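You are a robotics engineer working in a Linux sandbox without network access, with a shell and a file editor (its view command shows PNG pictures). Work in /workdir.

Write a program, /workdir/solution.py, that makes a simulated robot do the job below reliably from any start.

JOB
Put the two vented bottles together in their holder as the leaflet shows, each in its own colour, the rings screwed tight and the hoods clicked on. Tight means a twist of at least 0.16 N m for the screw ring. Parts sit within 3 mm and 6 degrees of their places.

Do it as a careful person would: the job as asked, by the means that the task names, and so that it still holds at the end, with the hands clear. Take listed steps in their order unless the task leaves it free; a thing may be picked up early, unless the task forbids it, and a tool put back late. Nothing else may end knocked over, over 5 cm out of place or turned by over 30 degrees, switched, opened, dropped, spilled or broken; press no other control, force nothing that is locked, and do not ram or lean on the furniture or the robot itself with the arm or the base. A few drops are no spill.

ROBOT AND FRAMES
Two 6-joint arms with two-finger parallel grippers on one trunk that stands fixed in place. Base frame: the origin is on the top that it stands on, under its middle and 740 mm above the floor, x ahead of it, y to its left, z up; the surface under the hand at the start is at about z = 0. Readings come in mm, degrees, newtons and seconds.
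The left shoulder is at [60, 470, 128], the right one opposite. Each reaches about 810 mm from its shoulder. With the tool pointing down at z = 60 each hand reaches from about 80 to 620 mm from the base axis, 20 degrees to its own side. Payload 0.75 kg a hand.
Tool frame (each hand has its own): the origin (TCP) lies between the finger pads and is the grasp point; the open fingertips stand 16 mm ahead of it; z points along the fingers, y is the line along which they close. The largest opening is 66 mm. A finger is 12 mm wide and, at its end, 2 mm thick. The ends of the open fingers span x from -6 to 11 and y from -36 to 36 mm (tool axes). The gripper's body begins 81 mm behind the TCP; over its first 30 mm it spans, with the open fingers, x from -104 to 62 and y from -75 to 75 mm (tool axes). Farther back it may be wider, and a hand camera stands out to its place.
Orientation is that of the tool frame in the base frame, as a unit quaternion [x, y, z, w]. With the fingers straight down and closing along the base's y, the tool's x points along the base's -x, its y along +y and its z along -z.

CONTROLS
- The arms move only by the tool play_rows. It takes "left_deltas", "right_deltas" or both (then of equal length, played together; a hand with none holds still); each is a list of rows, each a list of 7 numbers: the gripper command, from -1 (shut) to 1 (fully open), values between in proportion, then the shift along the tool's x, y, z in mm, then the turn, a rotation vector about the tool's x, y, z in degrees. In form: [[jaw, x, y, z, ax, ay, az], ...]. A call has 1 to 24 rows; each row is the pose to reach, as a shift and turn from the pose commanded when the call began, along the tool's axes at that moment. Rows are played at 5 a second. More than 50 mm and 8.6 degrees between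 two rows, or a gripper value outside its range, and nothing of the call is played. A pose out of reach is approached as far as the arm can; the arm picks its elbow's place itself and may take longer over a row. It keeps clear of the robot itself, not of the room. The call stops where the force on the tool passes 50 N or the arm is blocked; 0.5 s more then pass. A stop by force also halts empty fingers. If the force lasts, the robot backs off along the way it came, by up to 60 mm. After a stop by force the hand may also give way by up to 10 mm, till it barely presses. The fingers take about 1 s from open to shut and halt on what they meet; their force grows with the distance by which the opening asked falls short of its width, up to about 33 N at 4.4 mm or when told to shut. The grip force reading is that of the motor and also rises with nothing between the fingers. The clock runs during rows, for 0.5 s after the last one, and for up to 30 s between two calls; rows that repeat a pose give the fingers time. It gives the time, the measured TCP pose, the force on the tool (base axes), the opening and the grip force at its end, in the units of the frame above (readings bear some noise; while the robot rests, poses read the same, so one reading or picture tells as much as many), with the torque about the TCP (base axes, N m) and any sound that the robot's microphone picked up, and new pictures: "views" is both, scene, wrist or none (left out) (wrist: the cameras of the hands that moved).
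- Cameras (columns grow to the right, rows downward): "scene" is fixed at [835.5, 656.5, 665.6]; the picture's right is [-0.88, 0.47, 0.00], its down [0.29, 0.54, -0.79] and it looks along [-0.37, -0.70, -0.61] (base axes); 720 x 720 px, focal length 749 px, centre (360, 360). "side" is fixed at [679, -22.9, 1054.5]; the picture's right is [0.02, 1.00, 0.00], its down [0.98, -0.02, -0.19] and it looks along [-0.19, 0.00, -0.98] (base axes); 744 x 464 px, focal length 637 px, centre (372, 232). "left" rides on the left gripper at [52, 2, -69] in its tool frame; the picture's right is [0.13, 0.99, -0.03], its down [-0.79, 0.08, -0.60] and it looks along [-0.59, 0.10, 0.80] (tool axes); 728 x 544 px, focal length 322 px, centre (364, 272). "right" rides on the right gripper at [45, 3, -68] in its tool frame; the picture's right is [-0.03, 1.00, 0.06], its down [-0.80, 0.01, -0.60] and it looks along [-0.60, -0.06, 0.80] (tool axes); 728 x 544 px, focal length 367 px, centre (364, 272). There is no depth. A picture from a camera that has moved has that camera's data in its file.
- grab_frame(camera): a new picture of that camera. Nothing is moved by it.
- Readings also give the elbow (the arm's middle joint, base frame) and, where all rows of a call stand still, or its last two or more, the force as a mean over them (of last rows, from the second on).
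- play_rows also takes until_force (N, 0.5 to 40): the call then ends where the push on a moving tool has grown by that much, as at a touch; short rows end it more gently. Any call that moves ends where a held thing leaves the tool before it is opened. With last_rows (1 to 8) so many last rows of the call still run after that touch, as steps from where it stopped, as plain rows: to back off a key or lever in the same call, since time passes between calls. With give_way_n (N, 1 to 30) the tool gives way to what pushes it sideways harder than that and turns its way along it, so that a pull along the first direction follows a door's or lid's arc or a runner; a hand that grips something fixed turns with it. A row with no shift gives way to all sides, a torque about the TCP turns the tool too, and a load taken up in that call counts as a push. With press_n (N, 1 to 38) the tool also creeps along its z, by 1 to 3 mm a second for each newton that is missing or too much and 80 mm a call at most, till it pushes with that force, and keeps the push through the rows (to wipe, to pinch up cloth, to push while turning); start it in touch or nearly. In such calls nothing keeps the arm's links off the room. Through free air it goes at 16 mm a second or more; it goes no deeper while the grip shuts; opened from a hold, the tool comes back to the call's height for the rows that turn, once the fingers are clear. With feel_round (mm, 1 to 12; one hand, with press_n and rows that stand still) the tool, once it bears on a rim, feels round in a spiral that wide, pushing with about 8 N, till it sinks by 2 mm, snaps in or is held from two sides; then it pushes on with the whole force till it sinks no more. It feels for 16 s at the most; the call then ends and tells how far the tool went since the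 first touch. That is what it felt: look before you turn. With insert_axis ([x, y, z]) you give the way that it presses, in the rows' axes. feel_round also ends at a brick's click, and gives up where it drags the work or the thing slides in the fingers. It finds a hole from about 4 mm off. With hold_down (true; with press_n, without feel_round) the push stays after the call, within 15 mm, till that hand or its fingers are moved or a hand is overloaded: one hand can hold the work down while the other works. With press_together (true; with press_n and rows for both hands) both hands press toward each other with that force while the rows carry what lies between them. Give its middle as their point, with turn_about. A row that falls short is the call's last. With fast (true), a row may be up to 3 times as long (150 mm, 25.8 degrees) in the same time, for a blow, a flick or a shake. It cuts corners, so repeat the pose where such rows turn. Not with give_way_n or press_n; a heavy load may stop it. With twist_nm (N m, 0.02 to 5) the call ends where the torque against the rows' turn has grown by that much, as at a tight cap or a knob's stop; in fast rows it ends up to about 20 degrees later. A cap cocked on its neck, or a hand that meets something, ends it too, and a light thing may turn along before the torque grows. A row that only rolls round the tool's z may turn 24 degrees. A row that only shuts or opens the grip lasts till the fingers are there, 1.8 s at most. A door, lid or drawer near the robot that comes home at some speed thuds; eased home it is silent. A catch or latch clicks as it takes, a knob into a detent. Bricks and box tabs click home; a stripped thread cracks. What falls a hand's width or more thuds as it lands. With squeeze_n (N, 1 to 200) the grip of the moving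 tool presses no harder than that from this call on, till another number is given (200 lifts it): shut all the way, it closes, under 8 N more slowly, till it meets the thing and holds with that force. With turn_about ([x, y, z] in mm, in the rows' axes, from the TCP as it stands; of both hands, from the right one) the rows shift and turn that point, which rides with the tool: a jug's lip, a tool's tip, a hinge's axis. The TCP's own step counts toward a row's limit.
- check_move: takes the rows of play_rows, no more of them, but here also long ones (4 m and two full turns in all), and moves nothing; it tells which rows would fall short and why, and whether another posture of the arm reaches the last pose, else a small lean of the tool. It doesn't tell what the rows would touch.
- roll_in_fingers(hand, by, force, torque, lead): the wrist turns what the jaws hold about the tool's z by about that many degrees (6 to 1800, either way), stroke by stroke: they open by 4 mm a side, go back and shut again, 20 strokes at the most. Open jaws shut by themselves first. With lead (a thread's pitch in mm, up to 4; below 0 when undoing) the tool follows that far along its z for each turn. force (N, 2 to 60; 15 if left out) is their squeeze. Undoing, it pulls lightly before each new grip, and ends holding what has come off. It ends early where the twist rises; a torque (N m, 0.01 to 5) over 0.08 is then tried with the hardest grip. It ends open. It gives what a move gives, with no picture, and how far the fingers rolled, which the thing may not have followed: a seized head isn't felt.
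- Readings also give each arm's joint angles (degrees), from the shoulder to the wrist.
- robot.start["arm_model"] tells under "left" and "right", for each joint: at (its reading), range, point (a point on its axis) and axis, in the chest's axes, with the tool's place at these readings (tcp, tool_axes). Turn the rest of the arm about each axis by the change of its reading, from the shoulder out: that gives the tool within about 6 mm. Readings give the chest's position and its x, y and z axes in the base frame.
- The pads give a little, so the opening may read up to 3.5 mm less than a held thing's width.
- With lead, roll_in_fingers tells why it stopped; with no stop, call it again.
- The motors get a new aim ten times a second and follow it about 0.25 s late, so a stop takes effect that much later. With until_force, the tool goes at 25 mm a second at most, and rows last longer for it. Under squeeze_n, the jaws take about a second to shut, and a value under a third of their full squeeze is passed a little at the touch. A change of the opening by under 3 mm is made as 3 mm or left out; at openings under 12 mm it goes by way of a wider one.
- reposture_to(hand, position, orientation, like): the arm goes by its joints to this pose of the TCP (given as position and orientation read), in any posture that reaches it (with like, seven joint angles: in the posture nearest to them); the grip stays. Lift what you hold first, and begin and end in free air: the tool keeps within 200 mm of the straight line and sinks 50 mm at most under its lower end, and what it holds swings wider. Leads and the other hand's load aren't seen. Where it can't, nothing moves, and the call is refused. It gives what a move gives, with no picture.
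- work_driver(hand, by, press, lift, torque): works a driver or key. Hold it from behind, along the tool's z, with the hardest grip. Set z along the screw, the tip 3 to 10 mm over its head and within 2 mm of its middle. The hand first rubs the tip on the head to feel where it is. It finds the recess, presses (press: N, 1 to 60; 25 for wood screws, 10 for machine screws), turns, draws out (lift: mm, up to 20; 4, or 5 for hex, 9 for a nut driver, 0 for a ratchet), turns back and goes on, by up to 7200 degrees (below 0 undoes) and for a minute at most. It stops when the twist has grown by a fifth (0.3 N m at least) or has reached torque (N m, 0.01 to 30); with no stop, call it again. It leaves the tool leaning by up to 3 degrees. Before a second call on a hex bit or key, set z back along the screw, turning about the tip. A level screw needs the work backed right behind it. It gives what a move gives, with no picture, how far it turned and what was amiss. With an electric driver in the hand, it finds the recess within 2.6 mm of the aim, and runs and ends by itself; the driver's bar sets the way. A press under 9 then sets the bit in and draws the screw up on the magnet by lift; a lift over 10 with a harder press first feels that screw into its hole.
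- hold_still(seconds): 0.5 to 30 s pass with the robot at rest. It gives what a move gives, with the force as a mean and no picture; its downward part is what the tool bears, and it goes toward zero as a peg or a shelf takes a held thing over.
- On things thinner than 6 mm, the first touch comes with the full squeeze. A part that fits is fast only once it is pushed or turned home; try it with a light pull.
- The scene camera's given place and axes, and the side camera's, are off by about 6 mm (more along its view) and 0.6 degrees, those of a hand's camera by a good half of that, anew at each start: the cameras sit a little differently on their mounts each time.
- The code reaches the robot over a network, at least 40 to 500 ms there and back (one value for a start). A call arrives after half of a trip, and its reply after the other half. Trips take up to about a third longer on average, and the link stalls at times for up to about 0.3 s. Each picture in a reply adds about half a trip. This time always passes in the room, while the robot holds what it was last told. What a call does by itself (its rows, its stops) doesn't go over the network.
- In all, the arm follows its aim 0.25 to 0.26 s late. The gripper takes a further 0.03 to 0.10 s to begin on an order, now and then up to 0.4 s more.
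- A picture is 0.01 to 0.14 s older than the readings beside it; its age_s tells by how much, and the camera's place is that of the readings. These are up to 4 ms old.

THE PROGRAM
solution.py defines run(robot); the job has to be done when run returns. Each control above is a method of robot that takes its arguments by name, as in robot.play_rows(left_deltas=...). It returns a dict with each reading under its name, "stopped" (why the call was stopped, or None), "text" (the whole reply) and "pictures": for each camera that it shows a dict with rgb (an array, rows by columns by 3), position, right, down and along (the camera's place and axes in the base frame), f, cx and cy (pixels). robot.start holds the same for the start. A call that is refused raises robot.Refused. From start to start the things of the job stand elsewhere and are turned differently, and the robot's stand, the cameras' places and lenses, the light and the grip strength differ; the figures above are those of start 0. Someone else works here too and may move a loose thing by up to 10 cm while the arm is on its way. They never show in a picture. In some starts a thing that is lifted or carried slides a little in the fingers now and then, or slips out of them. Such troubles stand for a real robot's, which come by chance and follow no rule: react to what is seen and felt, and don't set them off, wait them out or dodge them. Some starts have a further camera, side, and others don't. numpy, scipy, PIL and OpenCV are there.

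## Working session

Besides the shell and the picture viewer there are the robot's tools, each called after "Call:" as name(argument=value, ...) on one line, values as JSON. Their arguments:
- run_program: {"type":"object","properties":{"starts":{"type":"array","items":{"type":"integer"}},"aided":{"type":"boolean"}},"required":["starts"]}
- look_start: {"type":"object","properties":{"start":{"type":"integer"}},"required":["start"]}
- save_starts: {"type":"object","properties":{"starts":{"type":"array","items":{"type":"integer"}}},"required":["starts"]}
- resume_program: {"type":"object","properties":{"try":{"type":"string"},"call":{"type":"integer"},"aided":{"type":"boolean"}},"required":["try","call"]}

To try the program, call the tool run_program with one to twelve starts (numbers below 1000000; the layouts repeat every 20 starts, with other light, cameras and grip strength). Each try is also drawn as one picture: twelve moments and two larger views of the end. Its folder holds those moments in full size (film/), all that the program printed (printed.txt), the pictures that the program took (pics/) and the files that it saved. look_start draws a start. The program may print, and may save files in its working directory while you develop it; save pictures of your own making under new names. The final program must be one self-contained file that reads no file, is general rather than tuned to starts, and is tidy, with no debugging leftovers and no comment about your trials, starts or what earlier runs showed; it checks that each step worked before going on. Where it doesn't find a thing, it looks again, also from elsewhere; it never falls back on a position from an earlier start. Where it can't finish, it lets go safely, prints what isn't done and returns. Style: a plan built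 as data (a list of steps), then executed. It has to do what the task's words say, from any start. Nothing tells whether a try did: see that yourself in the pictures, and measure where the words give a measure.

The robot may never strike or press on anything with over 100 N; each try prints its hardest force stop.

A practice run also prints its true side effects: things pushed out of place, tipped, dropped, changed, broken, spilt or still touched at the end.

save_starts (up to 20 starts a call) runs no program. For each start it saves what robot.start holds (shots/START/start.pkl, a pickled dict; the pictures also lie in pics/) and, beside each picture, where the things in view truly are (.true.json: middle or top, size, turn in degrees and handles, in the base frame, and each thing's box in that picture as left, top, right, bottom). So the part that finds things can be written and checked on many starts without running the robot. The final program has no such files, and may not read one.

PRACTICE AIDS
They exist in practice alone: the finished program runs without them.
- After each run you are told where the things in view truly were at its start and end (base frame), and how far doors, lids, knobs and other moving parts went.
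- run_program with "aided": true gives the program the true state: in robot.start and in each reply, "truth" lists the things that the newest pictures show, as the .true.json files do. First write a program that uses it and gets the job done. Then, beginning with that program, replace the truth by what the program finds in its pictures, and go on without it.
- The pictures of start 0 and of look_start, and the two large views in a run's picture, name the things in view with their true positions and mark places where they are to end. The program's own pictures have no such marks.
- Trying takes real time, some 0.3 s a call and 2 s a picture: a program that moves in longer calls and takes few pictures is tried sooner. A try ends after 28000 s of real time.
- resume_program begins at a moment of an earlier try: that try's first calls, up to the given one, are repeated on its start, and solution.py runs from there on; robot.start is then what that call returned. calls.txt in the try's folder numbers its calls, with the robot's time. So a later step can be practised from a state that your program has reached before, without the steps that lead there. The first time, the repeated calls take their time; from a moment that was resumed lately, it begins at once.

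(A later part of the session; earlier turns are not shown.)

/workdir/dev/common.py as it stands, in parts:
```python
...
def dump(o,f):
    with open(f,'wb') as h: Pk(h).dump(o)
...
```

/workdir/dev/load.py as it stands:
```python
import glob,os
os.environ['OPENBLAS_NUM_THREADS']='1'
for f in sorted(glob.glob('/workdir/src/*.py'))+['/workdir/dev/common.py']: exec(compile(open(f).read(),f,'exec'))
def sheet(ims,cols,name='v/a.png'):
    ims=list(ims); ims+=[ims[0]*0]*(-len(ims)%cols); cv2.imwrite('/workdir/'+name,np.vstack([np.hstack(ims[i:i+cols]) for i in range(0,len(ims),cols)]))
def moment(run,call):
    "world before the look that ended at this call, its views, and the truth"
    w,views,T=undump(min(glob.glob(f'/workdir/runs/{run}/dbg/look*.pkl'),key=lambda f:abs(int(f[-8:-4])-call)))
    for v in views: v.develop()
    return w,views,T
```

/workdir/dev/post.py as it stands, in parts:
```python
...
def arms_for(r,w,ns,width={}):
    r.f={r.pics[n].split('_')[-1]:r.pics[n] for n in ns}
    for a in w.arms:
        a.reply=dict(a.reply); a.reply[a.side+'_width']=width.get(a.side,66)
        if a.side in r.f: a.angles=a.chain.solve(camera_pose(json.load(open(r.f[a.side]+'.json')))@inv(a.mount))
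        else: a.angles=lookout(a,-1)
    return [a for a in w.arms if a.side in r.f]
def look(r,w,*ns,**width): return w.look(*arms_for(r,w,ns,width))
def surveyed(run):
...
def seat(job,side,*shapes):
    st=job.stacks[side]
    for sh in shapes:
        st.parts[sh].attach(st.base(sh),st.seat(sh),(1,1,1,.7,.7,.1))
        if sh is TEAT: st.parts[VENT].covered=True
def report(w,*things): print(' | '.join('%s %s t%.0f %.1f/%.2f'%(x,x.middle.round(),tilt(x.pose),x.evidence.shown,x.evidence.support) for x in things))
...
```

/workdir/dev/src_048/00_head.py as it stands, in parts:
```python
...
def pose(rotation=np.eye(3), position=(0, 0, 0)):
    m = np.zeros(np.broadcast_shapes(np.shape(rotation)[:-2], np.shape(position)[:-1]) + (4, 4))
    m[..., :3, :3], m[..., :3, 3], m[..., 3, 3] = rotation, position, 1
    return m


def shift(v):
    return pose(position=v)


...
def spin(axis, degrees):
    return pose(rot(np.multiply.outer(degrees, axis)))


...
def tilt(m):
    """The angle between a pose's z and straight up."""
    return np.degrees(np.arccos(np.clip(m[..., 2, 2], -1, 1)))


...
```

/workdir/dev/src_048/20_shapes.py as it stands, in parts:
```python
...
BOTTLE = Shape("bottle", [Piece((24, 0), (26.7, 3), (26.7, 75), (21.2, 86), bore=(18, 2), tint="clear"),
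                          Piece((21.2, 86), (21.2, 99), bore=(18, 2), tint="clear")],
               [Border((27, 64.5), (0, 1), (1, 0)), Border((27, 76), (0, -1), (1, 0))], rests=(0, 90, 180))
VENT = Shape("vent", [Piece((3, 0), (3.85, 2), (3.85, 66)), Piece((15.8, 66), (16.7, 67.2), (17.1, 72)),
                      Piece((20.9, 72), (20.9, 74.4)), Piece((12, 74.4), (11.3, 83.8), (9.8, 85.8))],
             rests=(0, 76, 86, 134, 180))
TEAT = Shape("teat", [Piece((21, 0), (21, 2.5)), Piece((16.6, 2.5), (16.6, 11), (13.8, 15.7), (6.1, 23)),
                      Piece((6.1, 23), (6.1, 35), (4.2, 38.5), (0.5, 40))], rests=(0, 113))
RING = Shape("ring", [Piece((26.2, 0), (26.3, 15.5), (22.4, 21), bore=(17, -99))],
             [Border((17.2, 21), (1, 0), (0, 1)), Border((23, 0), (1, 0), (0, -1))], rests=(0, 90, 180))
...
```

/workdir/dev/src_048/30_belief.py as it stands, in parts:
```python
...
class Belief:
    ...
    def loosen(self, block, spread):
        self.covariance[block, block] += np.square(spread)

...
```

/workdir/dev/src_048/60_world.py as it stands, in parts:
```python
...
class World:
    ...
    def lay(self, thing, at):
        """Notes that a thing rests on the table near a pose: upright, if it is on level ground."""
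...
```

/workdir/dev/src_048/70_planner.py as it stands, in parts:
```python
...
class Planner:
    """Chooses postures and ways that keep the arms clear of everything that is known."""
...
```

Call:
run_program(starts=[170,171,172,173,174,175,176,177,178,179])

```text
start 170: the program ran to its end; ended at 1172 s after 682 calls; force stops 0; side effects: none; picture: runs/049_start170/film.png
truly, at the start (base frame, mm): twin bottle holder middle [444.0, -7.0, 9.0], turned 93.0 degrees; vented bottle middle [385.0, 364.0, 46.0], turned -100.0 degrees; vent tube middle [490.0, -315.0, 39.0], turned 72.0 degrees; latex teat middle [473.0, -231.0, 17.0], turned -144.0 degrees; vented bottle middle [478.0, -381.0, 46.0], turned -124.0 degrees; vent tube middle [571.0, 322.0, 7.0], turned -177.0 degrees; latex teat middle [409.0, 194.0, 17.0], turned 93.0 degrees; screw ring middle [548.0, -225.0, 8.0], turned 140.0 degrees; bottle hood middle [465.0, 326.0, 17.0], turned -172.0 degrees; screw ring middle [486.0, 230.0, 8.0], turned 168.0 degrees; bottle hood middle [556.0, -317.0, 17.0], turned -152.0 degrees; leaflet middle [216.0, 17.0, 126.0], turned 100.0 degrees; bottle parts tray middle [449.0, 279.0, 18.0], turned 93.0 degrees; bottle parts tray middle [526.0, -292.0, 18.0], turned 103.0 degrees
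truly, at the end (base frame, mm): twin bottle holder middle [441.0, -8.0, 9.0], turned 92.0 degrees; vented bottle middle [444.0, -64.0, 51.0], turned 146.0 degrees; vent tube middle [444.0, -64.0, 71.0], turned -145.0 degrees; latex teat middle [444.0, -64.0, 121.0], turned 90.0 degrees; vented bottle middle [440.0, 50.0, 51.0], turned 109.0 degrees; vent tube middle [440.0, 50.0, 71.0], turned -108.0 degrees; latex teat middle [439.0, 49.0, 121.0], turned -71.0 degrees; screw ring middle [444.0, -64.0, 101.0], turned -60.0 degrees; bottle hood middle [444.0, -64.0, 126.0], turned -163.0 degrees; screw ring middle [440.0, 50.0, 101.0], turned 36.0 degrees; bottle hood middle [440.0, 50.0, 126.0], turned -115.0 degrees; bottle parts tray middle [449.0, 279.0, 18.0], turned 93.0 degrees; bottle parts tray middle [527.0, -291.0, 18.0], turned 103.0 degrees; leaflet middle [216.0, 17.0, 126.0], turned 100.0 degrees
Trouble: the right arm stopped: stopped in row 14 (right hand): the held thing left the tool; the commanded pose is now the measured one
Both bottles are put together in the holder.

start 171: the program ran to its end; ended at 669 s after 401 calls; force stops 0; side effects: none; picture: runs/049_start171/film.png
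truly, at the start (base frame, mm): twin bottle holder middle [411.0, 8.0, 15.0], turned 91.0 degrees; vented bottle middle [424.0, -376.0, 51.0], turned -77.0 degrees; vent tube middle [402.0, -308.0, 44.0], turned -35.0 degrees; latex teat middle [429.0, -238.0, 22.0], turned -125.0 degrees; vented bottle middle [401.0, 363.0, 51.0], turned -20.0 degrees; vent tube middle [463.0, 284.0, 16.0], turned -75.0 degrees; latex teat middle [385.0, 211.0, 22.0], turned 91.0 degrees; screw ring middle [504.0, -248.0, 13.0], turned -25.0 degrees; bottle hood middle [516.0, -328.0, 22.0], turned 111.0 degrees; screw ring middle [521.0, 276.0, 14.0], turned 1.0 degrees; bottle hood middle [564.0, 379.0, 19.0], turned -91.0 degrees; leaflet middle [189.0, -50.0, 132.0], turned 89.0 degrees; bottle parts tray middle [427.0, 293.0, 23.0], turned 91.0 degrees; bottle parts tray middle [465.0, -300.0, 23.0], turned 85.0 degrees
truly, at the end (base frame, mm): twin bottle holder middle [393.0, -1.0, 15.0], turned 89.0 degrees; vented bottle middle [391.0, -55.0, 56.0], turned 39.0 degrees; vent tube middle [391.0, -55.0, 75.0], turned -175.0 degrees; latex teat middle [391.0, -55.0, 125.0], turned 74.0 degrees; vented bottle middle [395.0, 56.0, 56.0], turned -52.0 degrees; vent tube middle [395.0, 56.0, 75.0], turned -16.0 degrees; latex teat middle [395.0, 56.0, 125.0], turned 92.0 degrees; screw ring middle [391.0, -55.0, 105.0], turned 118.0 degrees; bottle hood middle [516.0, -328.0, 22.0], turned 111.0 degrees; screw ring middle [516.0, 277.0, 14.0], turned 1.0 degrees; bottle hood middle [564.0, 379.0, 19.0], turned -91.0 degrees; bottle parts tray middle [421.0, 294.0, 23.0], turned 91.0 degrees; bottle parts tray middle [465.0, -300.0, 23.0], turned 85.0 degrees; leaflet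 middle [189.0, -50.0, 132.0], turned 89.0 degrees
Trouble: the orange ring is stuck fast on the tray's rim
Not done: fit the left ring; screw the left ring tight; fit the right hood; click the right hood on; fit the left hood; click the left hood on; check the bottles with the hands clear

start 172: the program ran to its end; ended at 692 s after 330 calls; force stops 4, the hardest at 55 N; side effects: vb bottle teal is still touched; vb ring teal is still touched; picture: runs/049_start172/film.png
truly, at the start (base frame, mm): twin bottle holder middle [491.0, -38.0, 12.0], turned -73.0 degrees; vented bottle middle [504.0, -393.0, 48.0], turned 70.0 degrees; vent tube middle [475.0, -307.0, 41.0], turned -159.0 degrees; latex teat middle [485.0, -234.0, 20.0], turned 86.0 degrees; vented bottle middle [382.0, 321.0, 48.0], turned -47.0 degrees; vent tube middle [604.0, 248.0, 10.0], turned -37.0 degrees; latex teat middle [403.0, 169.0, 20.0], turned 94.0 degrees; screw ring middle [570.0, -266.0, 11.0], turned -48.0 degrees; bottle hood middle [432.0, 280.0, 20.0], turned -141.0 degrees; screw ring middle [501.0, 168.0, 11.0], turned 174.0 degrees; bottle hood middle [581.0, -340.0, 20.0], turned -41.0 degrees; leaflet middle [230.0, 23.0, 130.0], turned 97.0 degrees; bottle parts tray middle [439.0, 252.0, 20.0], turned 94.0 degrees
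truly, at the end (base frame, mm): twin bottle holder middle [394.0, -10.0, 12.0], turned -83.0 degrees; vented bottle middle [537.0, -237.0, 45.0], turned 36.0 degrees; vent tube middle [537.0, -236.0, 64.0], turned 170.0 degrees; latex teat middle [535.0, -239.0, 113.0], turned 13.0 degrees; vented bottle middle [387.0, 46.0, 52.0], turned -70.0 degrees; vent tube middle [387.0, 46.0, 72.0], turned -59.0 degrees; latex teat middle [386.0, 47.0, 121.0], turned 90.0 degrees; screw ring middle [533.0, -239.0, 102.0], turned 125.0 degrees; bottle hood middle [432.0, 280.0, 20.0], turned -141.0 degrees; screw ring middle [501.0, 168.0, 11.0], turned 174.0 degrees; bottle hood middle [584.0, -339.0, 20.0], turned -41.0 degrees; bottle parts tray middle [526.0, -323.0, 20.0], turned 98.0 degrees; bottle parts tray middle [439.0, 252.0, 20.0], turned 94.0 degrees; leaflet middle [230.0, 23.0, 130.0], turned 97.0 degrees
Trouble: the latex teat has left its place
Trouble: the right arm is blocked
Trouble: the right arm is blocked
Trouble: the right arm stopped: stopped in row 12 (right hand): the force on the tool passed its limit at 51 N (the readings are from after the stop); the commanded pose is now the measured one
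Trouble: the right arm is blocked
Trouble: the right arm stopped: stopped in row 19 (right hand): the force on the tool passed its limit at 51 N (the readings are from after the stop); the commanded pose is now the measured one
Trouble: the right arm stopped: stopped in row 12 (right hand): the force on the tool passed its limit at 55 N (the readings are from after the stop); the commanded pose is now the measured one
Trouble: the right arm stopped: stopped in row 16 (right hand): the force on the tool passed its limit at 52 N (the readings are from after the stop); the commanded pose is now the measured one
Trouble: the right arm is blocked
Not done: fit the right teat; fit the right ring; screw the right ring tight; fit the left ring; screw the left ring tight; fit the right hood; click the right hood on; fit the left hood; click the left hood on; slide the holder back; check the bottles with the hands clear

start 173: the program ran to its end; ended at 1011 s after 623 calls; force stops 0; side effects: none; picture: runs/049_start173/film.png
truly, at the start (base frame, mm): twin bottle holder middle [453.0, -45.0, 10.0], turned 86.0 degrees; vented bottle middle [518.0, 271.0, 47.0], turned -48.0 degrees; vent tube middle [391.0, -328.0, 41.0], turned -20.0 degrees; latex teat middle [412.0, -242.0, 18.0], turned 86.0 degrees; vented bottle middle [386.0, -394.0, 47.0], turned -6.0 degrees; vent tube middle [575.0, 359.0, 14.0], turned 49.0 degrees; latex teat middle [502.0, 161.0, 18.0], turned 115.0 degrees; screw ring middle [496.0, -260.0, 8.0], turned 116.0 degrees; bottle hood middle [471.0, -387.0, 18.0], turned 77.0 degrees; screw ring middle [607.0, 154.0, 8.0], turned 43.0 degrees; bottle hood middle [599.0, 280.0, 18.0], turned -116.0 degrees; bottle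 parts tray middle [451.0, -331.0, 18.0], turned 86.0 degrees; leaflet middle [231.0, -45.0, 126.0], turned 85.0 degrees
truly, at the end (base frame, mm): twin bottle holder middle [428.0, -33.0, 10.0], turned 92.0 degrees; vented bottle middle [429.0, -92.0, 52.0], turned 170.0 degrees; vent tube middle [429.0, -92.0, 73.0], turned -124.0 degrees; latex teat middle [429.0, -92.0, 125.0], turned -22.0 degrees; vented bottle middle [426.0, 25.0, 52.0], turned -136.0 degrees; vent tube middle [427.0, 26.0, 73.0], turned -164.0 degrees; latex teat middle [427.0, 26.0, 125.0], turned -32.0 degrees; screw ring middle [429.0, -92.0, 104.0], turned 141.0 degrees; bottle hood middle [429.0, -92.0, 130.0], turned 121.0 degrees; screw ring middle [426.0, 25.0, 104.0], turned -67.0 degrees; bottle hood middle [426.0, 25.0, 130.0], turned -157.0 degrees; bottle parts tray middle [451.0, -331.0, 18.0], turned 86.0 degrees; bottle parts tray middle [551.0, 228.0, 18.0], turned 93.0 degrees; leaflet middle [231.0, -45.0, 126.0], turned 85.0 degrees
Both bottles are put together in the holder.

start 174: the program ran to its end; ended at 981 s after 645 calls; force stops 0; side effects: none; picture: runs/049_start174/film.png
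truly, at the start (base frame, mm): twin bottle holder middle [502.0, 1.0, 12.0], turned -100.0 degrees; vented bottle middle [430.0, -424.0, 50.0], turned 88.0 degrees; vent tube middle [459.0, -345.0, 43.0], turned 178.0 degrees; latex teat middle [465.0, -267.0, 20.0], turned -52.0 degrees; vented bottle middle [482.0, 308.0, 50.0], turned 45.0 degrees; vent tube middle [577.0, 363.0, 14.0], turned -93.0 degrees; latex teat middle [465.0, 182.0, 20.0], turned 86.0 degrees; screw ring middle [555.0, 211.0, 11.0], turned -154.0 degrees; bottle hood middle [546.0, -373.0, 20.0], turned 163.0 degrees; screw ring middle [535.0, -282.0, 11.0], turned 10.0 degrees; bottle hood middle [657.0, 309.0, 16.0], turned 67.0 degrees; leaflet middle [264.0, 6.0, 129.0], turned 81.0 degrees; bottle parts tray middle [506.0, -339.0, 21.0], turned 80.0 degrees
truly, at the end (base frame, mm): twin bottle holder middle [492.0, 8.0, 12.0], turned -98.0 degrees; vented bottle middle [483.0, -50.0, 55.0], turned 6.0 degrees; vent tube middle [483.0, -49.0, 76.0], turned 96.0 degrees; latex teat middle [483.0, -50.0, 128.0], turned -128.0 degrees; vented bottle middle [500.0, 66.0, 55.0], turned -178.0 degrees; vent tube middle [501.0, 66.0, 76.0], turned 175.0 degrees; latex teat middle [501.0, 66.0, 128.0], turned -78.0 degrees; screw ring middle [483.0, -50.0, 107.0], turned 48.0 degrees; bottle hood middle [483.0, -50.0, 133.0], turned -164.0 degrees; screw ring middle [500.0, 66.0, 107.0], turned -81.0 degrees; bottle hood middle [500.0, 66.0, 133.0], turned 29.0 degrees; bottle parts tray middle [506.0, -339.0, 21.0], turned 80.0 degrees; bottle parts tray middle [515.0, 265.0, 21.0], turned 86.0 degrees; leaflet middle [264.0, 6.0, 129.0], turned 81.0 degrees
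Both bottles are put together in the holder.

start 175: the program ran to its end; ended at 982 s after 633 calls; force stops 0; side effects: none; picture: runs/049_start175/film.png
truly, at the start (base frame, mm): twin bottle holder middle [480.0, -60.0, 11.0], turned 107.0 degrees; vented bottle middle [393.0, 319.0, 46.0], turned -73.0 degrees; vent tube middle [432.0, -376.0, 40.0], turned 103.0 degrees; latex teat middle [433.0, -301.0, 18.0], turned -87.0 degrees; vented bottle middle [475.0, -460.0, 46.0], turned -46.0 degrees; vent tube middle [576.0, 276.0, 9.0], turned 162.0 degrees; latex teat middle [414.0, 173.0, 18.0], turned -23.0 degrees; screw ring middle [524.0, -334.0, 10.0], turned 18.0 degrees; bottle hood middle [552.0, -415.0, 18.0], turned 1.0 degrees; screw ring middle [495.0, 188.0, 10.0], turned -123.0 degrees; bottle hood middle [474.0, 312.0, 18.0], turned -93.0 degrees; leaflet middle [211.0, -63.0, 129.0], turned 99.0 degrees; bottle parts tray middle [491.0, -370.0, 19.0], turned 102.0 degrees; bottle parts tray middle [446.0, 242.0, 19.0], turned 88.0 degrees
truly, at the end (base frame, mm): twin bottle holder middle [472.0, -56.0, 11.0], turned 109.0 degrees; vented bottle middle [490.0, -108.0, 50.0], turned -100.0 degrees; vent tube middle [490.0, -108.0, 69.0], turned 73.0 degrees; latex teat middle [491.0, -108.0, 117.0], turned -126.0 degrees; vented bottle middle [455.0, -5.0, 50.0], turned -116.0 degrees; vent tube middle [455.0, -5.0, 69.0], turned -33.0 degrees; latex teat middle [455.0, -5.0, 117.0], turned -99.0 degrees; screw ring middle [490.0, -108.0, 98.0], turned -129.0 degrees; bottle hood middle [490.0, -108.0, 122.0], turned -24.0 degrees; screw ring middle [455.0, -5.0, 98.0], turned 131.0 degrees; bottle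 hood middle [455.0, -5.0, 122.0], turned -125.0 degrees; bottle parts tray middle [491.0, -370.0, 19.0], turned 102.0 degrees; bottle parts tray middle [446.0, 242.0, 19.0], turned 88.0 degrees; leaflet middle [211.0, -63.0, 129.0], turned 99.0 degrees
Both bottles are put together in the holder.

start 176: the program ran to its end; ended at 1035 s after 628 calls; force stops 0; side effects: none; picture: runs/049_start176/film.png
truly, at the start (base frame, mm): twin bottle holder middle [443.0, -13.0, 10.0], turned 95.0 degrees; vented bottle middle [369.0, 354.0, 46.0], turned 124.0 degrees; vent tube middle [427.0, -299.0, 40.0], turned -54.0 degrees; latex teat middle [437.0, -217.0, 18.0], turned 95.0 degrees; vented bottle middle [459.0, -387.0, 46.0], turned 97.0 degrees; vent tube middle [395.0, 245.0, 40.0], turned 62.0 degrees; latex teat middle [401.0, 187.0, 18.0], turned 95.0 degrees; screw ring middle [462.0, 219.0, 9.0], turned 20.0 degrees; bottle hood middle [526.0, -360.0, 18.0], turned -153.0 degrees; screw ring middle [521.0, -215.0, 9.0], turned -157.0 degrees; bottle hood middle [485.0, 327.0, 18.0], turned 71.0 degrees; leaflet middle [214.0, 10.0, 127.0], turned 104.0 degrees; bottle parts tray middle [437.0, 273.0, 18.0], turned 95.0 degrees; bottle parts tray middle [488.0, -295.0, 18.0], turned 95.0 degrees
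truly, at the end (base frame, mm): twin bottle holder middle [437.0, -17.0, 10.0], turned 94.0 degrees; vented bottle middle [440.0, -72.0, 51.0], turned -12.0 degrees; vent tube middle [439.0, -72.0, 71.0], turned -172.0 degrees; latex teat middle [439.0, -73.0, 121.0], turned -83.0 degrees; vented bottle middle [433.0, 40.0, 51.0], turned 25.0 degrees; vent tube middle [433.0, 40.0, 71.0], turned -43.0 degrees; latex teat middle [433.0, 40.0, 121.0], turned -59.0 degrees; screw ring middle [440.0, -72.0, 101.0], turned 169.0 degrees; bottle hood middle [440.0, -72.0, 126.0], turned -121.0 degrees; screw ring middle [433.0, 40.0, 101.0], turned 97.0 degrees; bottle hood middle [433.0, 40.0, 126.0], turned 45.0 degrees; bottle parts tray middle [437.0, 273.0, 18.0], turned 95.0 degrees; bottle parts tray middle [487.0, -296.0, 18.0], turned 95.0 degrees; leaflet middle [214.0, 10.0, 127.0], turned 104.0 degrees
Trouble: the latex teat has moved
Both bottles are put together in the holder.

start 177: the program ran to its end; ended at 1022 s after 610 calls; force stops 0; side effects: none; picture: runs/049_start177/film.png
truly, at the start (base frame, mm): twin bottle holder middle [429.0, 56.0, 8.0], turned 96.0 degrees; vented bottle middle [372.0, 423.0, 43.0], turned 116.0 degrees; vent tube middle [492.0, -205.0, 37.0], turned -147.0 degrees; latex teat middle [466.0, -151.0, 16.0], turned -1.0 degrees; vented bottle middle [452.0, -302.0, 43.0], turned 172.0 degrees; vent tube middle [395.0, 314.0, 37.0], turned 4.0 degrees; latex teat middle [395.0, 262.0, 16.0], turned 101.0 degrees; screw ring middle [487.0, 277.0, 7.0], turned -105.0 degrees; bottle hood middle [531.0, -282.0, 16.0], turned 100.0 degrees; screw ring middle [553.0, -203.0, 7.0], turned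 -12.0 degrees; bottle hood middle [495.0, 365.0, 16.0], turned 97.0 degrees; leaflet middle [211.0, 88.0, 126.0], turned 90.0 degrees; bottle parts tray middle [515.0, -224.0, 16.0], turned 90.0 degrees; bottle parts tray middle [439.0, 335.0, 16.0], turned 98.0 degrees
truly, at the end (base frame, mm): twin bottle holder middle [425.0, 53.0, 8.0], turned 95.0 degrees; vented bottle middle [430.0, -2.0, 48.0], turned -67.0 degrees; vent tube middle [430.0, -2.0, 67.0], turned 13.0 degrees; latex teat middle [430.0, -2.0, 116.0], turned 159.0 degrees; vented bottle middle [421.0, 108.0, 48.0], turned 8.0 degrees; vent tube middle [421.0, 108.0, 67.0], turned 121.0 degrees; latex teat middle [421.0, 109.0, 116.0], turned -142.0 degrees; screw ring middle [430.0, -2.0, 97.0], turned 67.0 degrees; bottle hood middle [430.0, -2.0, 121.0], turned 95.0 degrees; screw ring middle [421.0, 108.0, 97.0], turned -133.0 degrees; bottle hood middle [421.0, 108.0, 121.0], turned 41.0 degrees; bottle parts tray middle [439.0, 335.0, 16.0], turned 98.0 degrees; bottle parts tray middle [516.0, -224.0, 16.0], turned 90.0 degrees; leaflet middle [211.0, 88.0, 126.0], turned 90.0 degrees
Both bottles are put together in the holder.

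start 178: the program ran to its end; ended at 1122 s after 645 calls; force stops 0; side effects: none; picture: runs/049_start178/film.png
truly, at the start (base frame, mm): twin bottle holder middle [424.0, 52.0, 15.0], turned 93.0 degrees; vented bottle middle [436.0, -382.0, 53.0], turned 71.0 degrees; vent tube middle [449.0, -273.0, 46.0], turned 100.0 degrees; latex teat middle [433.0, -179.0, 23.0], turned -146.0 degrees; vented bottle middle [357.0, 415.0, 53.0], turned 76.0 degrees; vent tube middle [543.0, 395.0, 18.0], turned 116.0 degrees; latex teat middle [385.0, 234.0, 23.0], turned 93.0 degrees; screw ring middle [485.0, 277.0, 13.0], turned -1.0 degrees; bottle hood middle [434.0, 432.0, 23.0], turned -1.0 degrees; screw ring middle [512.0, -218.0, 13.0], turned -160.0 degrees; bottle hood middle [532.0, -318.0, 23.0], turned -102.0 degrees; bottle parts tray middle [426.0, 324.0, 23.0], turned 93.0 degrees; leaflet middle [194.0, 55.0, 131.0], turned 98.0 degrees; bottle parts tray middle [481.0, -284.0, 23.0], turned 90.0 degrees
truly, at the end (base frame, mm): twin bottle holder middle [419.0, 50.0, 15.0], turned 92.0 degrees; vented bottle middle [421.0, -10.0, 58.0], turned -34.0 degrees; vent tube middle [421.0, -10.0, 79.0], turned -17.0 degrees; latex teat middle [420.0, -10.0, 132.0], turned 81.0 degrees; vented bottle middle [416.0, 109.0, 58.0], turned -62.0 degrees; vent tube middle [416.0, 109.0, 79.0], turned -79.0 degrees; latex teat middle [416.0, 109.0, 132.0], turned -17.0 degrees; screw ring middle [421.0, -10.0, 111.0], turned 160.0 degrees; bottle hood middle [421.0, -10.0, 138.0], turned -135.0 degrees; screw ring middle [416.0, 109.0, 111.0], turned 94.0 degrees; bottle hood middle [416.0, 109.0, 138.0], turned -89.0 degrees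; bottle parts tray middle [426.0, 324.0, 23.0], turned 93.0 degrees; bottle parts tray middle [481.0, -284.0, 23.0], turned 90.0 degrees; leaflet middle [194.0, 55.0, 131.0], turned 98.0 degrees
Both bottles are put together in the holder.

start 179: the program ran to its end; ended at 1118 s after 706 calls; force stops 0; side effects: none; picture: runs/049_start179/film.png
truly, at the start (base frame, mm): twin bottle holder middle [437.0, -59.0, 9.0], turned 91.0 degrees; vented bottle middle [375.0, 298.0, 47.0], turned -152.0 degrees; vent tube middle [407.0, -383.0, 40.0], turned -115.0 degrees; latex teat middle [412.0, -290.0, 17.0], turned -3.0 degrees; vented bottle middle [414.0, -472.0, 47.0], turned -52.0 degrees; vent tube middle [549.0, 290.0, 12.0], turned 63.0 degrees; latex teat middle [386.0, 134.0, 17.0], turned 91.0 degrees; screw ring middle [506.0, -284.0, 7.0], turned 90.0 degrees; bottle hood middle [528.0, -388.0, 17.0], turned 114.0 degrees; screw ring middle [446.0, 208.0, 7.0], turned 96.0 degrees; bottle hood middle [487.0, 268.0, 17.0], turned -109.0 degrees; bottle parts tray middle [468.0, -369.0, 18.0], turned 97.0 degrees; leaflet middle [192.0, -106.0, 125.0], turned 88.0 degrees; bottle parts tray middle [429.0, 221.0, 18.0], turned 91.0 degrees
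truly, at the end (base frame, mm): twin bottle holder middle [417.0, -48.0, 9.0], turned 98.0 degrees; vented bottle middle [424.0, -107.0, 52.0], turned 172.0 degrees; vent tube middle [424.0, -107.0, 72.0], turned -153.0 degrees; latex teat middle [424.0, -107.0, 125.0], turned -42.0 degrees; vented bottle middle [408.0, 10.0, 52.0], turned -130.0 degrees; vent tube middle [407.0, 10.0, 72.0], turned -17.0 degrees; latex teat middle [408.0, 10.0, 125.0], turned 17.0 degrees; screw ring middle [424.0, -107.0, 104.0], turned 111.0 degrees; bottle hood middle [424.0, -107.0, 130.0], turned 105.0 degrees; screw ring middle [408.0, 10.0, 104.0], turned -46.0 degrees; bottle hood middle [408.0, 10.0, 130.0], turned -155.0 degrees; bottle parts tray middle [468.0, -369.0, 18.0], turned 97.0 degrees; bottle parts tray middle [429.0, 221.0, 18.0], turned 91.0 degrees; leaflet middle [192.0, -106.0, 125.0], turned 88.0 degrees
Trouble: the blue vent does not sit in its place
Both bottles are put together in the holder.
```

```bash
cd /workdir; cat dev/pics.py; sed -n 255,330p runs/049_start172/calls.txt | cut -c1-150
```

```text
"pics.py RUN a b scale cols [l|r] or pics.py RUN n,n,n - scale cols: the program's pictures -> v/a.png"
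import cv2,glob,sys,numpy as np
n=lambda f:int(f.split('/')[-1].split('_')[0]); A=sys.argv
want=(lambda i:i in map(int,A[2].split(','))) if A[3]=='-' else (lambda i:int(A[2])<=i<=int(A[3]))
fs=[f for f in sorted(glob.glob(f'/workdir/runs/{A[1]}/pics/*.png'),key=n) if want(n(f)) and (len(A)<7 or '_'+A[6] in f.split('/')[-1])]; k=float(A[4]); c=int(A[5]); ims=[]
for f in fs:
    im=cv2.resize(cv2.imread(f),(int(728*k),int(544*k)),interpolation=cv2.INTER_AREA); cv2.putText(im,f.split('/')[-1][:5],(3,14),0,.5,(0,0,255),2); ims.append(im)
ims+=[ims[0]*0]*(-len(ims)%c); cv2.imwrite('/workdir/v/a.png',np.vstack([np.hstack(ims[i:i+c]) for i in range(0,len(ims),c)]))
255 534.2 s grab_frame
256 536.3 s play_rows
257 537.6 s play_rows
258 540.4 s play_rows
259 540.7 s grab_frame
260 541.1 s grab_frame
261 541.9 s grab_frame
262 542.3 s grab_frame
263 548.0 s play_rows
264 549.2 s play_rows
265 553.2 s play_rows
266 553.5 s grab_frame
267 555.3 s play_rows
268 555.6 s grab_frame
269 557.8 s play_rows
270 559.4 s play_rows
271 561.2 s play_rows
272 561.5 s grab_frame
273 566.3 s play_rows
274 570.5 s play_rows
275 571.7 s play_rows
276 571.9 s grab_frame
277 572.4 s grab_frame
278 575.8 s play_rows
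279 576.0 s grab_frame
280 576.5 s grab_frame
281 578.8 s play_rows
282 580.0 s play_rows
283 581.1 s play_rows
284 582.3 s play_rows
285 584.1 s play_rows
286 585.7 s play_rows
287 587.5 s play_rows
288 587.7 s grab_frame
289 588.1 s grab_frame
290 590.7 s play_rows
291 591.0 s grab_frame
292 591.4 s grab_frame
293 593.9 s play_rows
294 595.3 s play_rows
295 597.5 s play_rows
296 601.0 s play_rows
297 604.3 s play_rows
298 605.7 s play_rows
299 607.1 s play_rows
300 609.9 s play_rows
301 613.5 s play_rows
302 615.0 s play_rows
303 616.4 s play_rows
304 619.2 s play_rows
305 622.8 s play_rows
306 625.9 s play_rows
307 627.2 s play_rows
308 630.0 s play_rows
309 631.0 s reposture_to
310 635.5 s play_rows
311 639.9 s play_rows
312 641.2 s play_rows
313 642.8 s play_rows
314 645.6 s play_rows
315 651.4 s play_rows
316 656.2 s play_rows
317 657.6 s play_rows
318 660.4 s play_rows
319 661.4 s reposture_to
320 664.5 s play_rows
321 665.9 s play_rows
322 668.7 s play_rows
323 669.6 s reposture_to
324 675.0 s play_rows
325 679.9 s play_rows
326 683.8 s play_rows
327 685.2 s play_rows
328 688.0 s play_rows
329 689.0 s reposture_to
330 692.0 s play_rows
```

View /workdir/runs/049_start172/film.png

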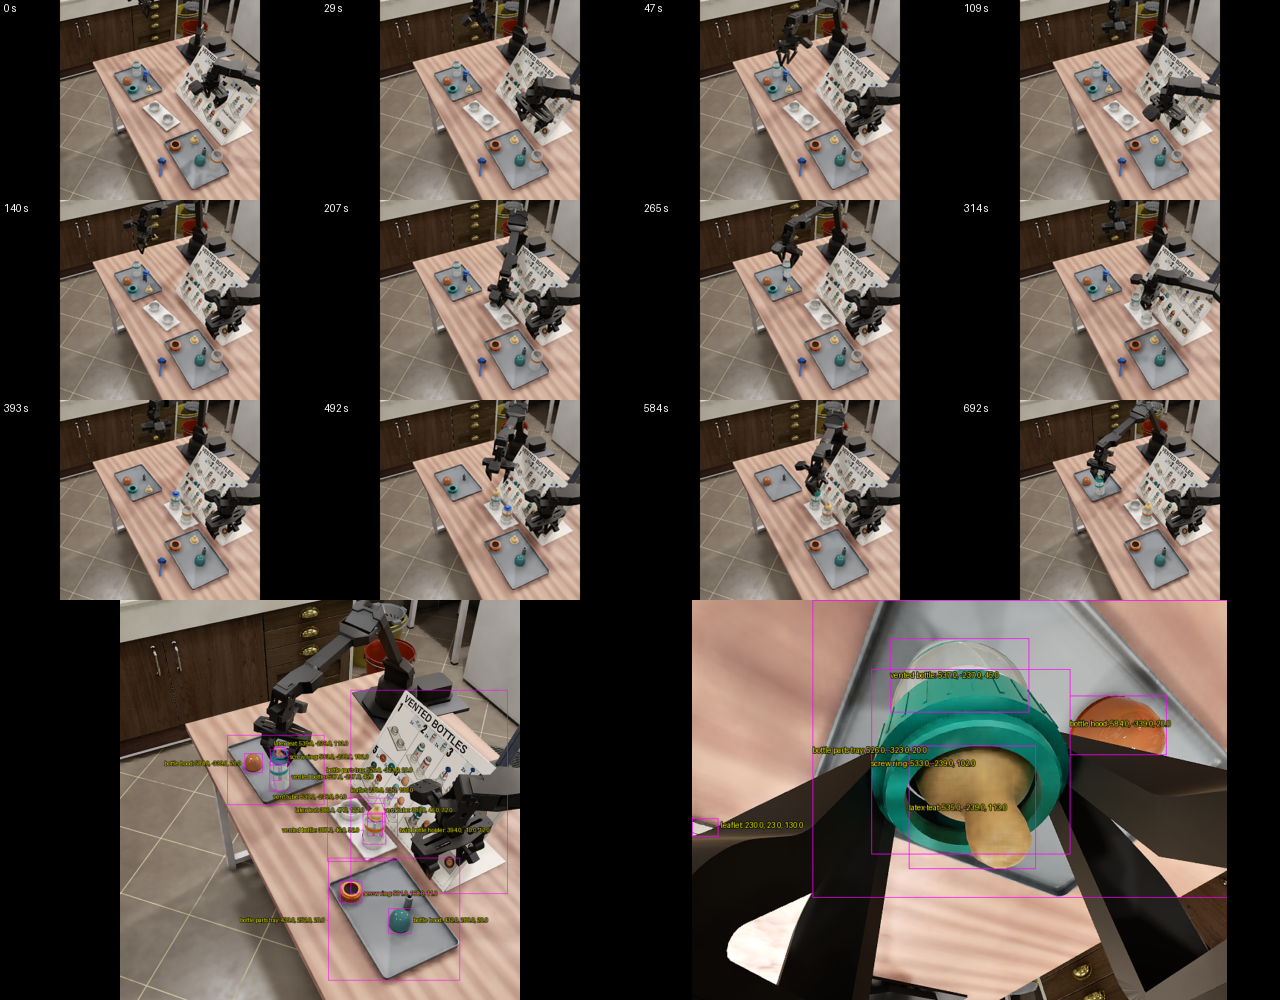

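```bash
cd /workdir && ls runs/049_start172/pics | grep png | sort -n | tail -14 | tr '\n' ' '; python3 dev/pics.py 049_start172 272 292 0.55 3
```

```text
294_right.png 295_left.png 296_right.png 301_right.png 303_right.png 307_right.png 311_left.png 312_right.png 314_left.png 315_right.png 324_left.png 325_right.png 327_left.png 328_right.png 
```

View /workdir/v/a.png

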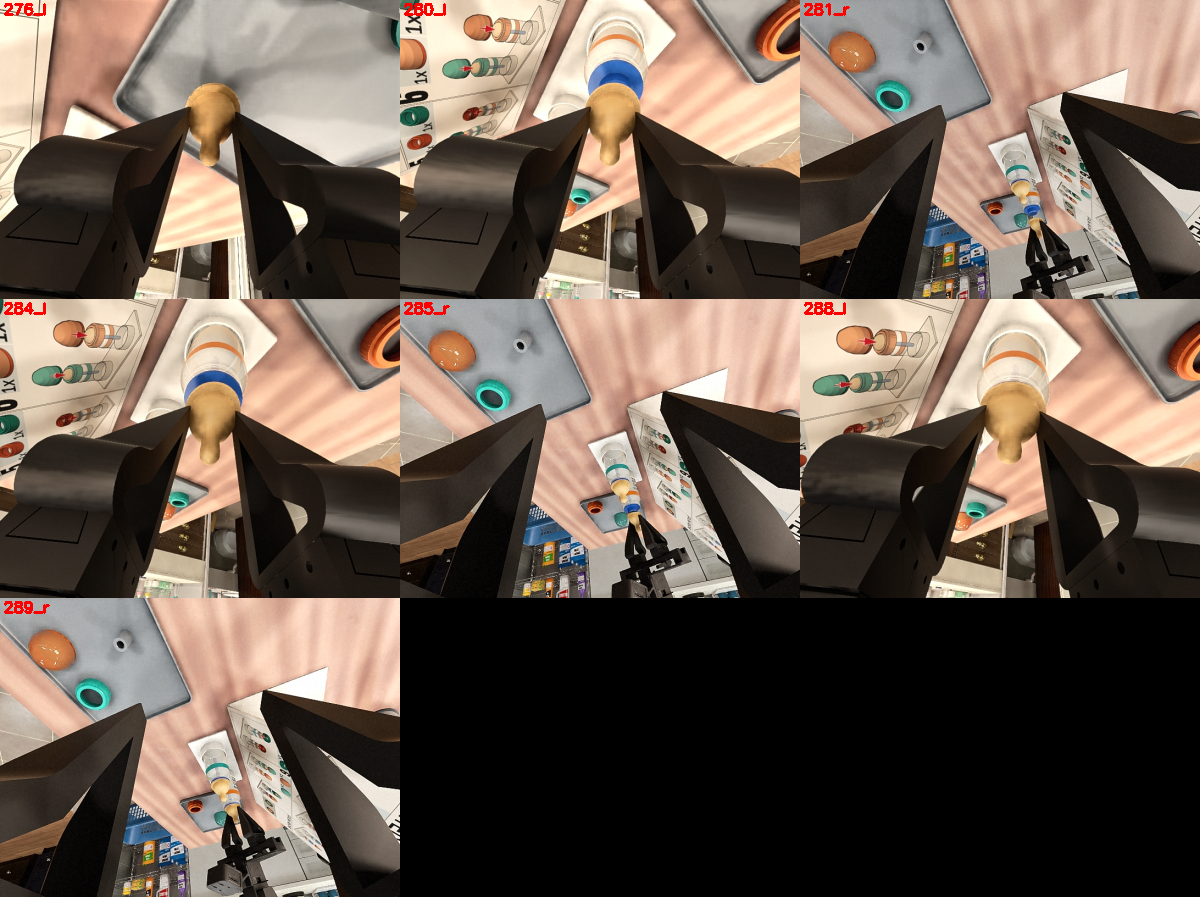

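Call:
save_starts(starts=[172])

```text
shots/172: start.pkl, pics/000_scene.true.json, pics/000_right.true.json, pics/000_left.true.json, pics/000_side.true.json
```

```bash
cd /workdir && python3 dev/pics.py 049_start172 312,315,325,328,311,314,324,327 - 0.6 4; cd dev; cat > q26.py <<'E'
from post import *
r,job=surveyed('049_start172'); w=job.world; print(w.scale,w.table.height)
w.lay(w.holder,shift((394,-10,0))@spin(Z,97))
for s in ('left','right'): seat(job,s,BOTTLE,VENT,TEAT)
st=job.stacks['right']; R=st.parts; ring=R[RING]; a=w.right
for ns in ((293,294),(295,296),(301,),(303,)):
    for x in w.arms: w.belief.loosen(x.block[:9],Planner.DRIFT)
    look(r,w,*ns); report(w,w.holder,R[BOTTLE],R[TEAT],ring)
dump(job,'/tmp/j172.pkl')
for n in (307,312,315,325,328):
    arms_for(r,w,[n]); print(n,a.pose[:3,3],180-tilt(a.pose),a.angles)
E
python3 q26.py
```

```text
0.9412529609053325 1.1357064468221445
holder [394.0  -8.0  16.0] t0 1.4/0.87 | teal bottle [400.0 -63.0  55.0] t0 1.8/0.87 | latex teat [400.0 -62.0 123.0] t0 1.8/0.83 | teal ring [ 569.0 -267.0   14.0] t1 2.0/0.93
holder [394.0  -8.0  16.0] t0 1.4/0.86 | teal bottle [400.0 -63.0  55.0] t0 1.8/0.87 | latex teat [400.0 -62.0 123.0] t1 1.8/0.79 | teal ring [ 569.0 -267.0   14.0] t1 2.0/0.93
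holder [394.0  -8.0  16.0] t0 0.0/0.00 | teal bottle [400.0 -63.0  55.0] t0 0.0/0.00 | latex teat [401.0 -62.0 123.0] t1 0.0/0.00 | teal ring [ 570.0 -267.0   14.0] t1 1.0/0.91
holder [394.0  -9.0  16.0] t0 0.0/0.00 | teal bottle [400.0 -63.0  55.0] t0 0.0/0.00 | latex teat [401.0 -62.0 123.0] t1 0.0/0.00 | teal ring [ 570.0 -267.0   14.0] t1 1.0/0.91
307 [ 570.6 -263.7   40.6] 0.697269496108845 [ 23.9 -33.4  44.8  -4.8  77.8 -41.9]
312 [402.2 -66.3 172.8] 0.50855368537907 [ 51.9 -39.9  31.8  -5.2  97.5 100.5]
315 [403.3 -65.9 132.0] 0.710218640925774 [ 52.1 -40.4  40.5  -5.9  89.5 100.6]
325 [403.8 -64.1 125.2] 0.4431729017100565 [ 52.0 -39.5  40.1  -5.7  89.4 101.4]
328 [403.6 -66.2 131.6] 0.8841735128989967 [ 52.0 -39.6  39.2  -6.0  90.9 100.5]
```

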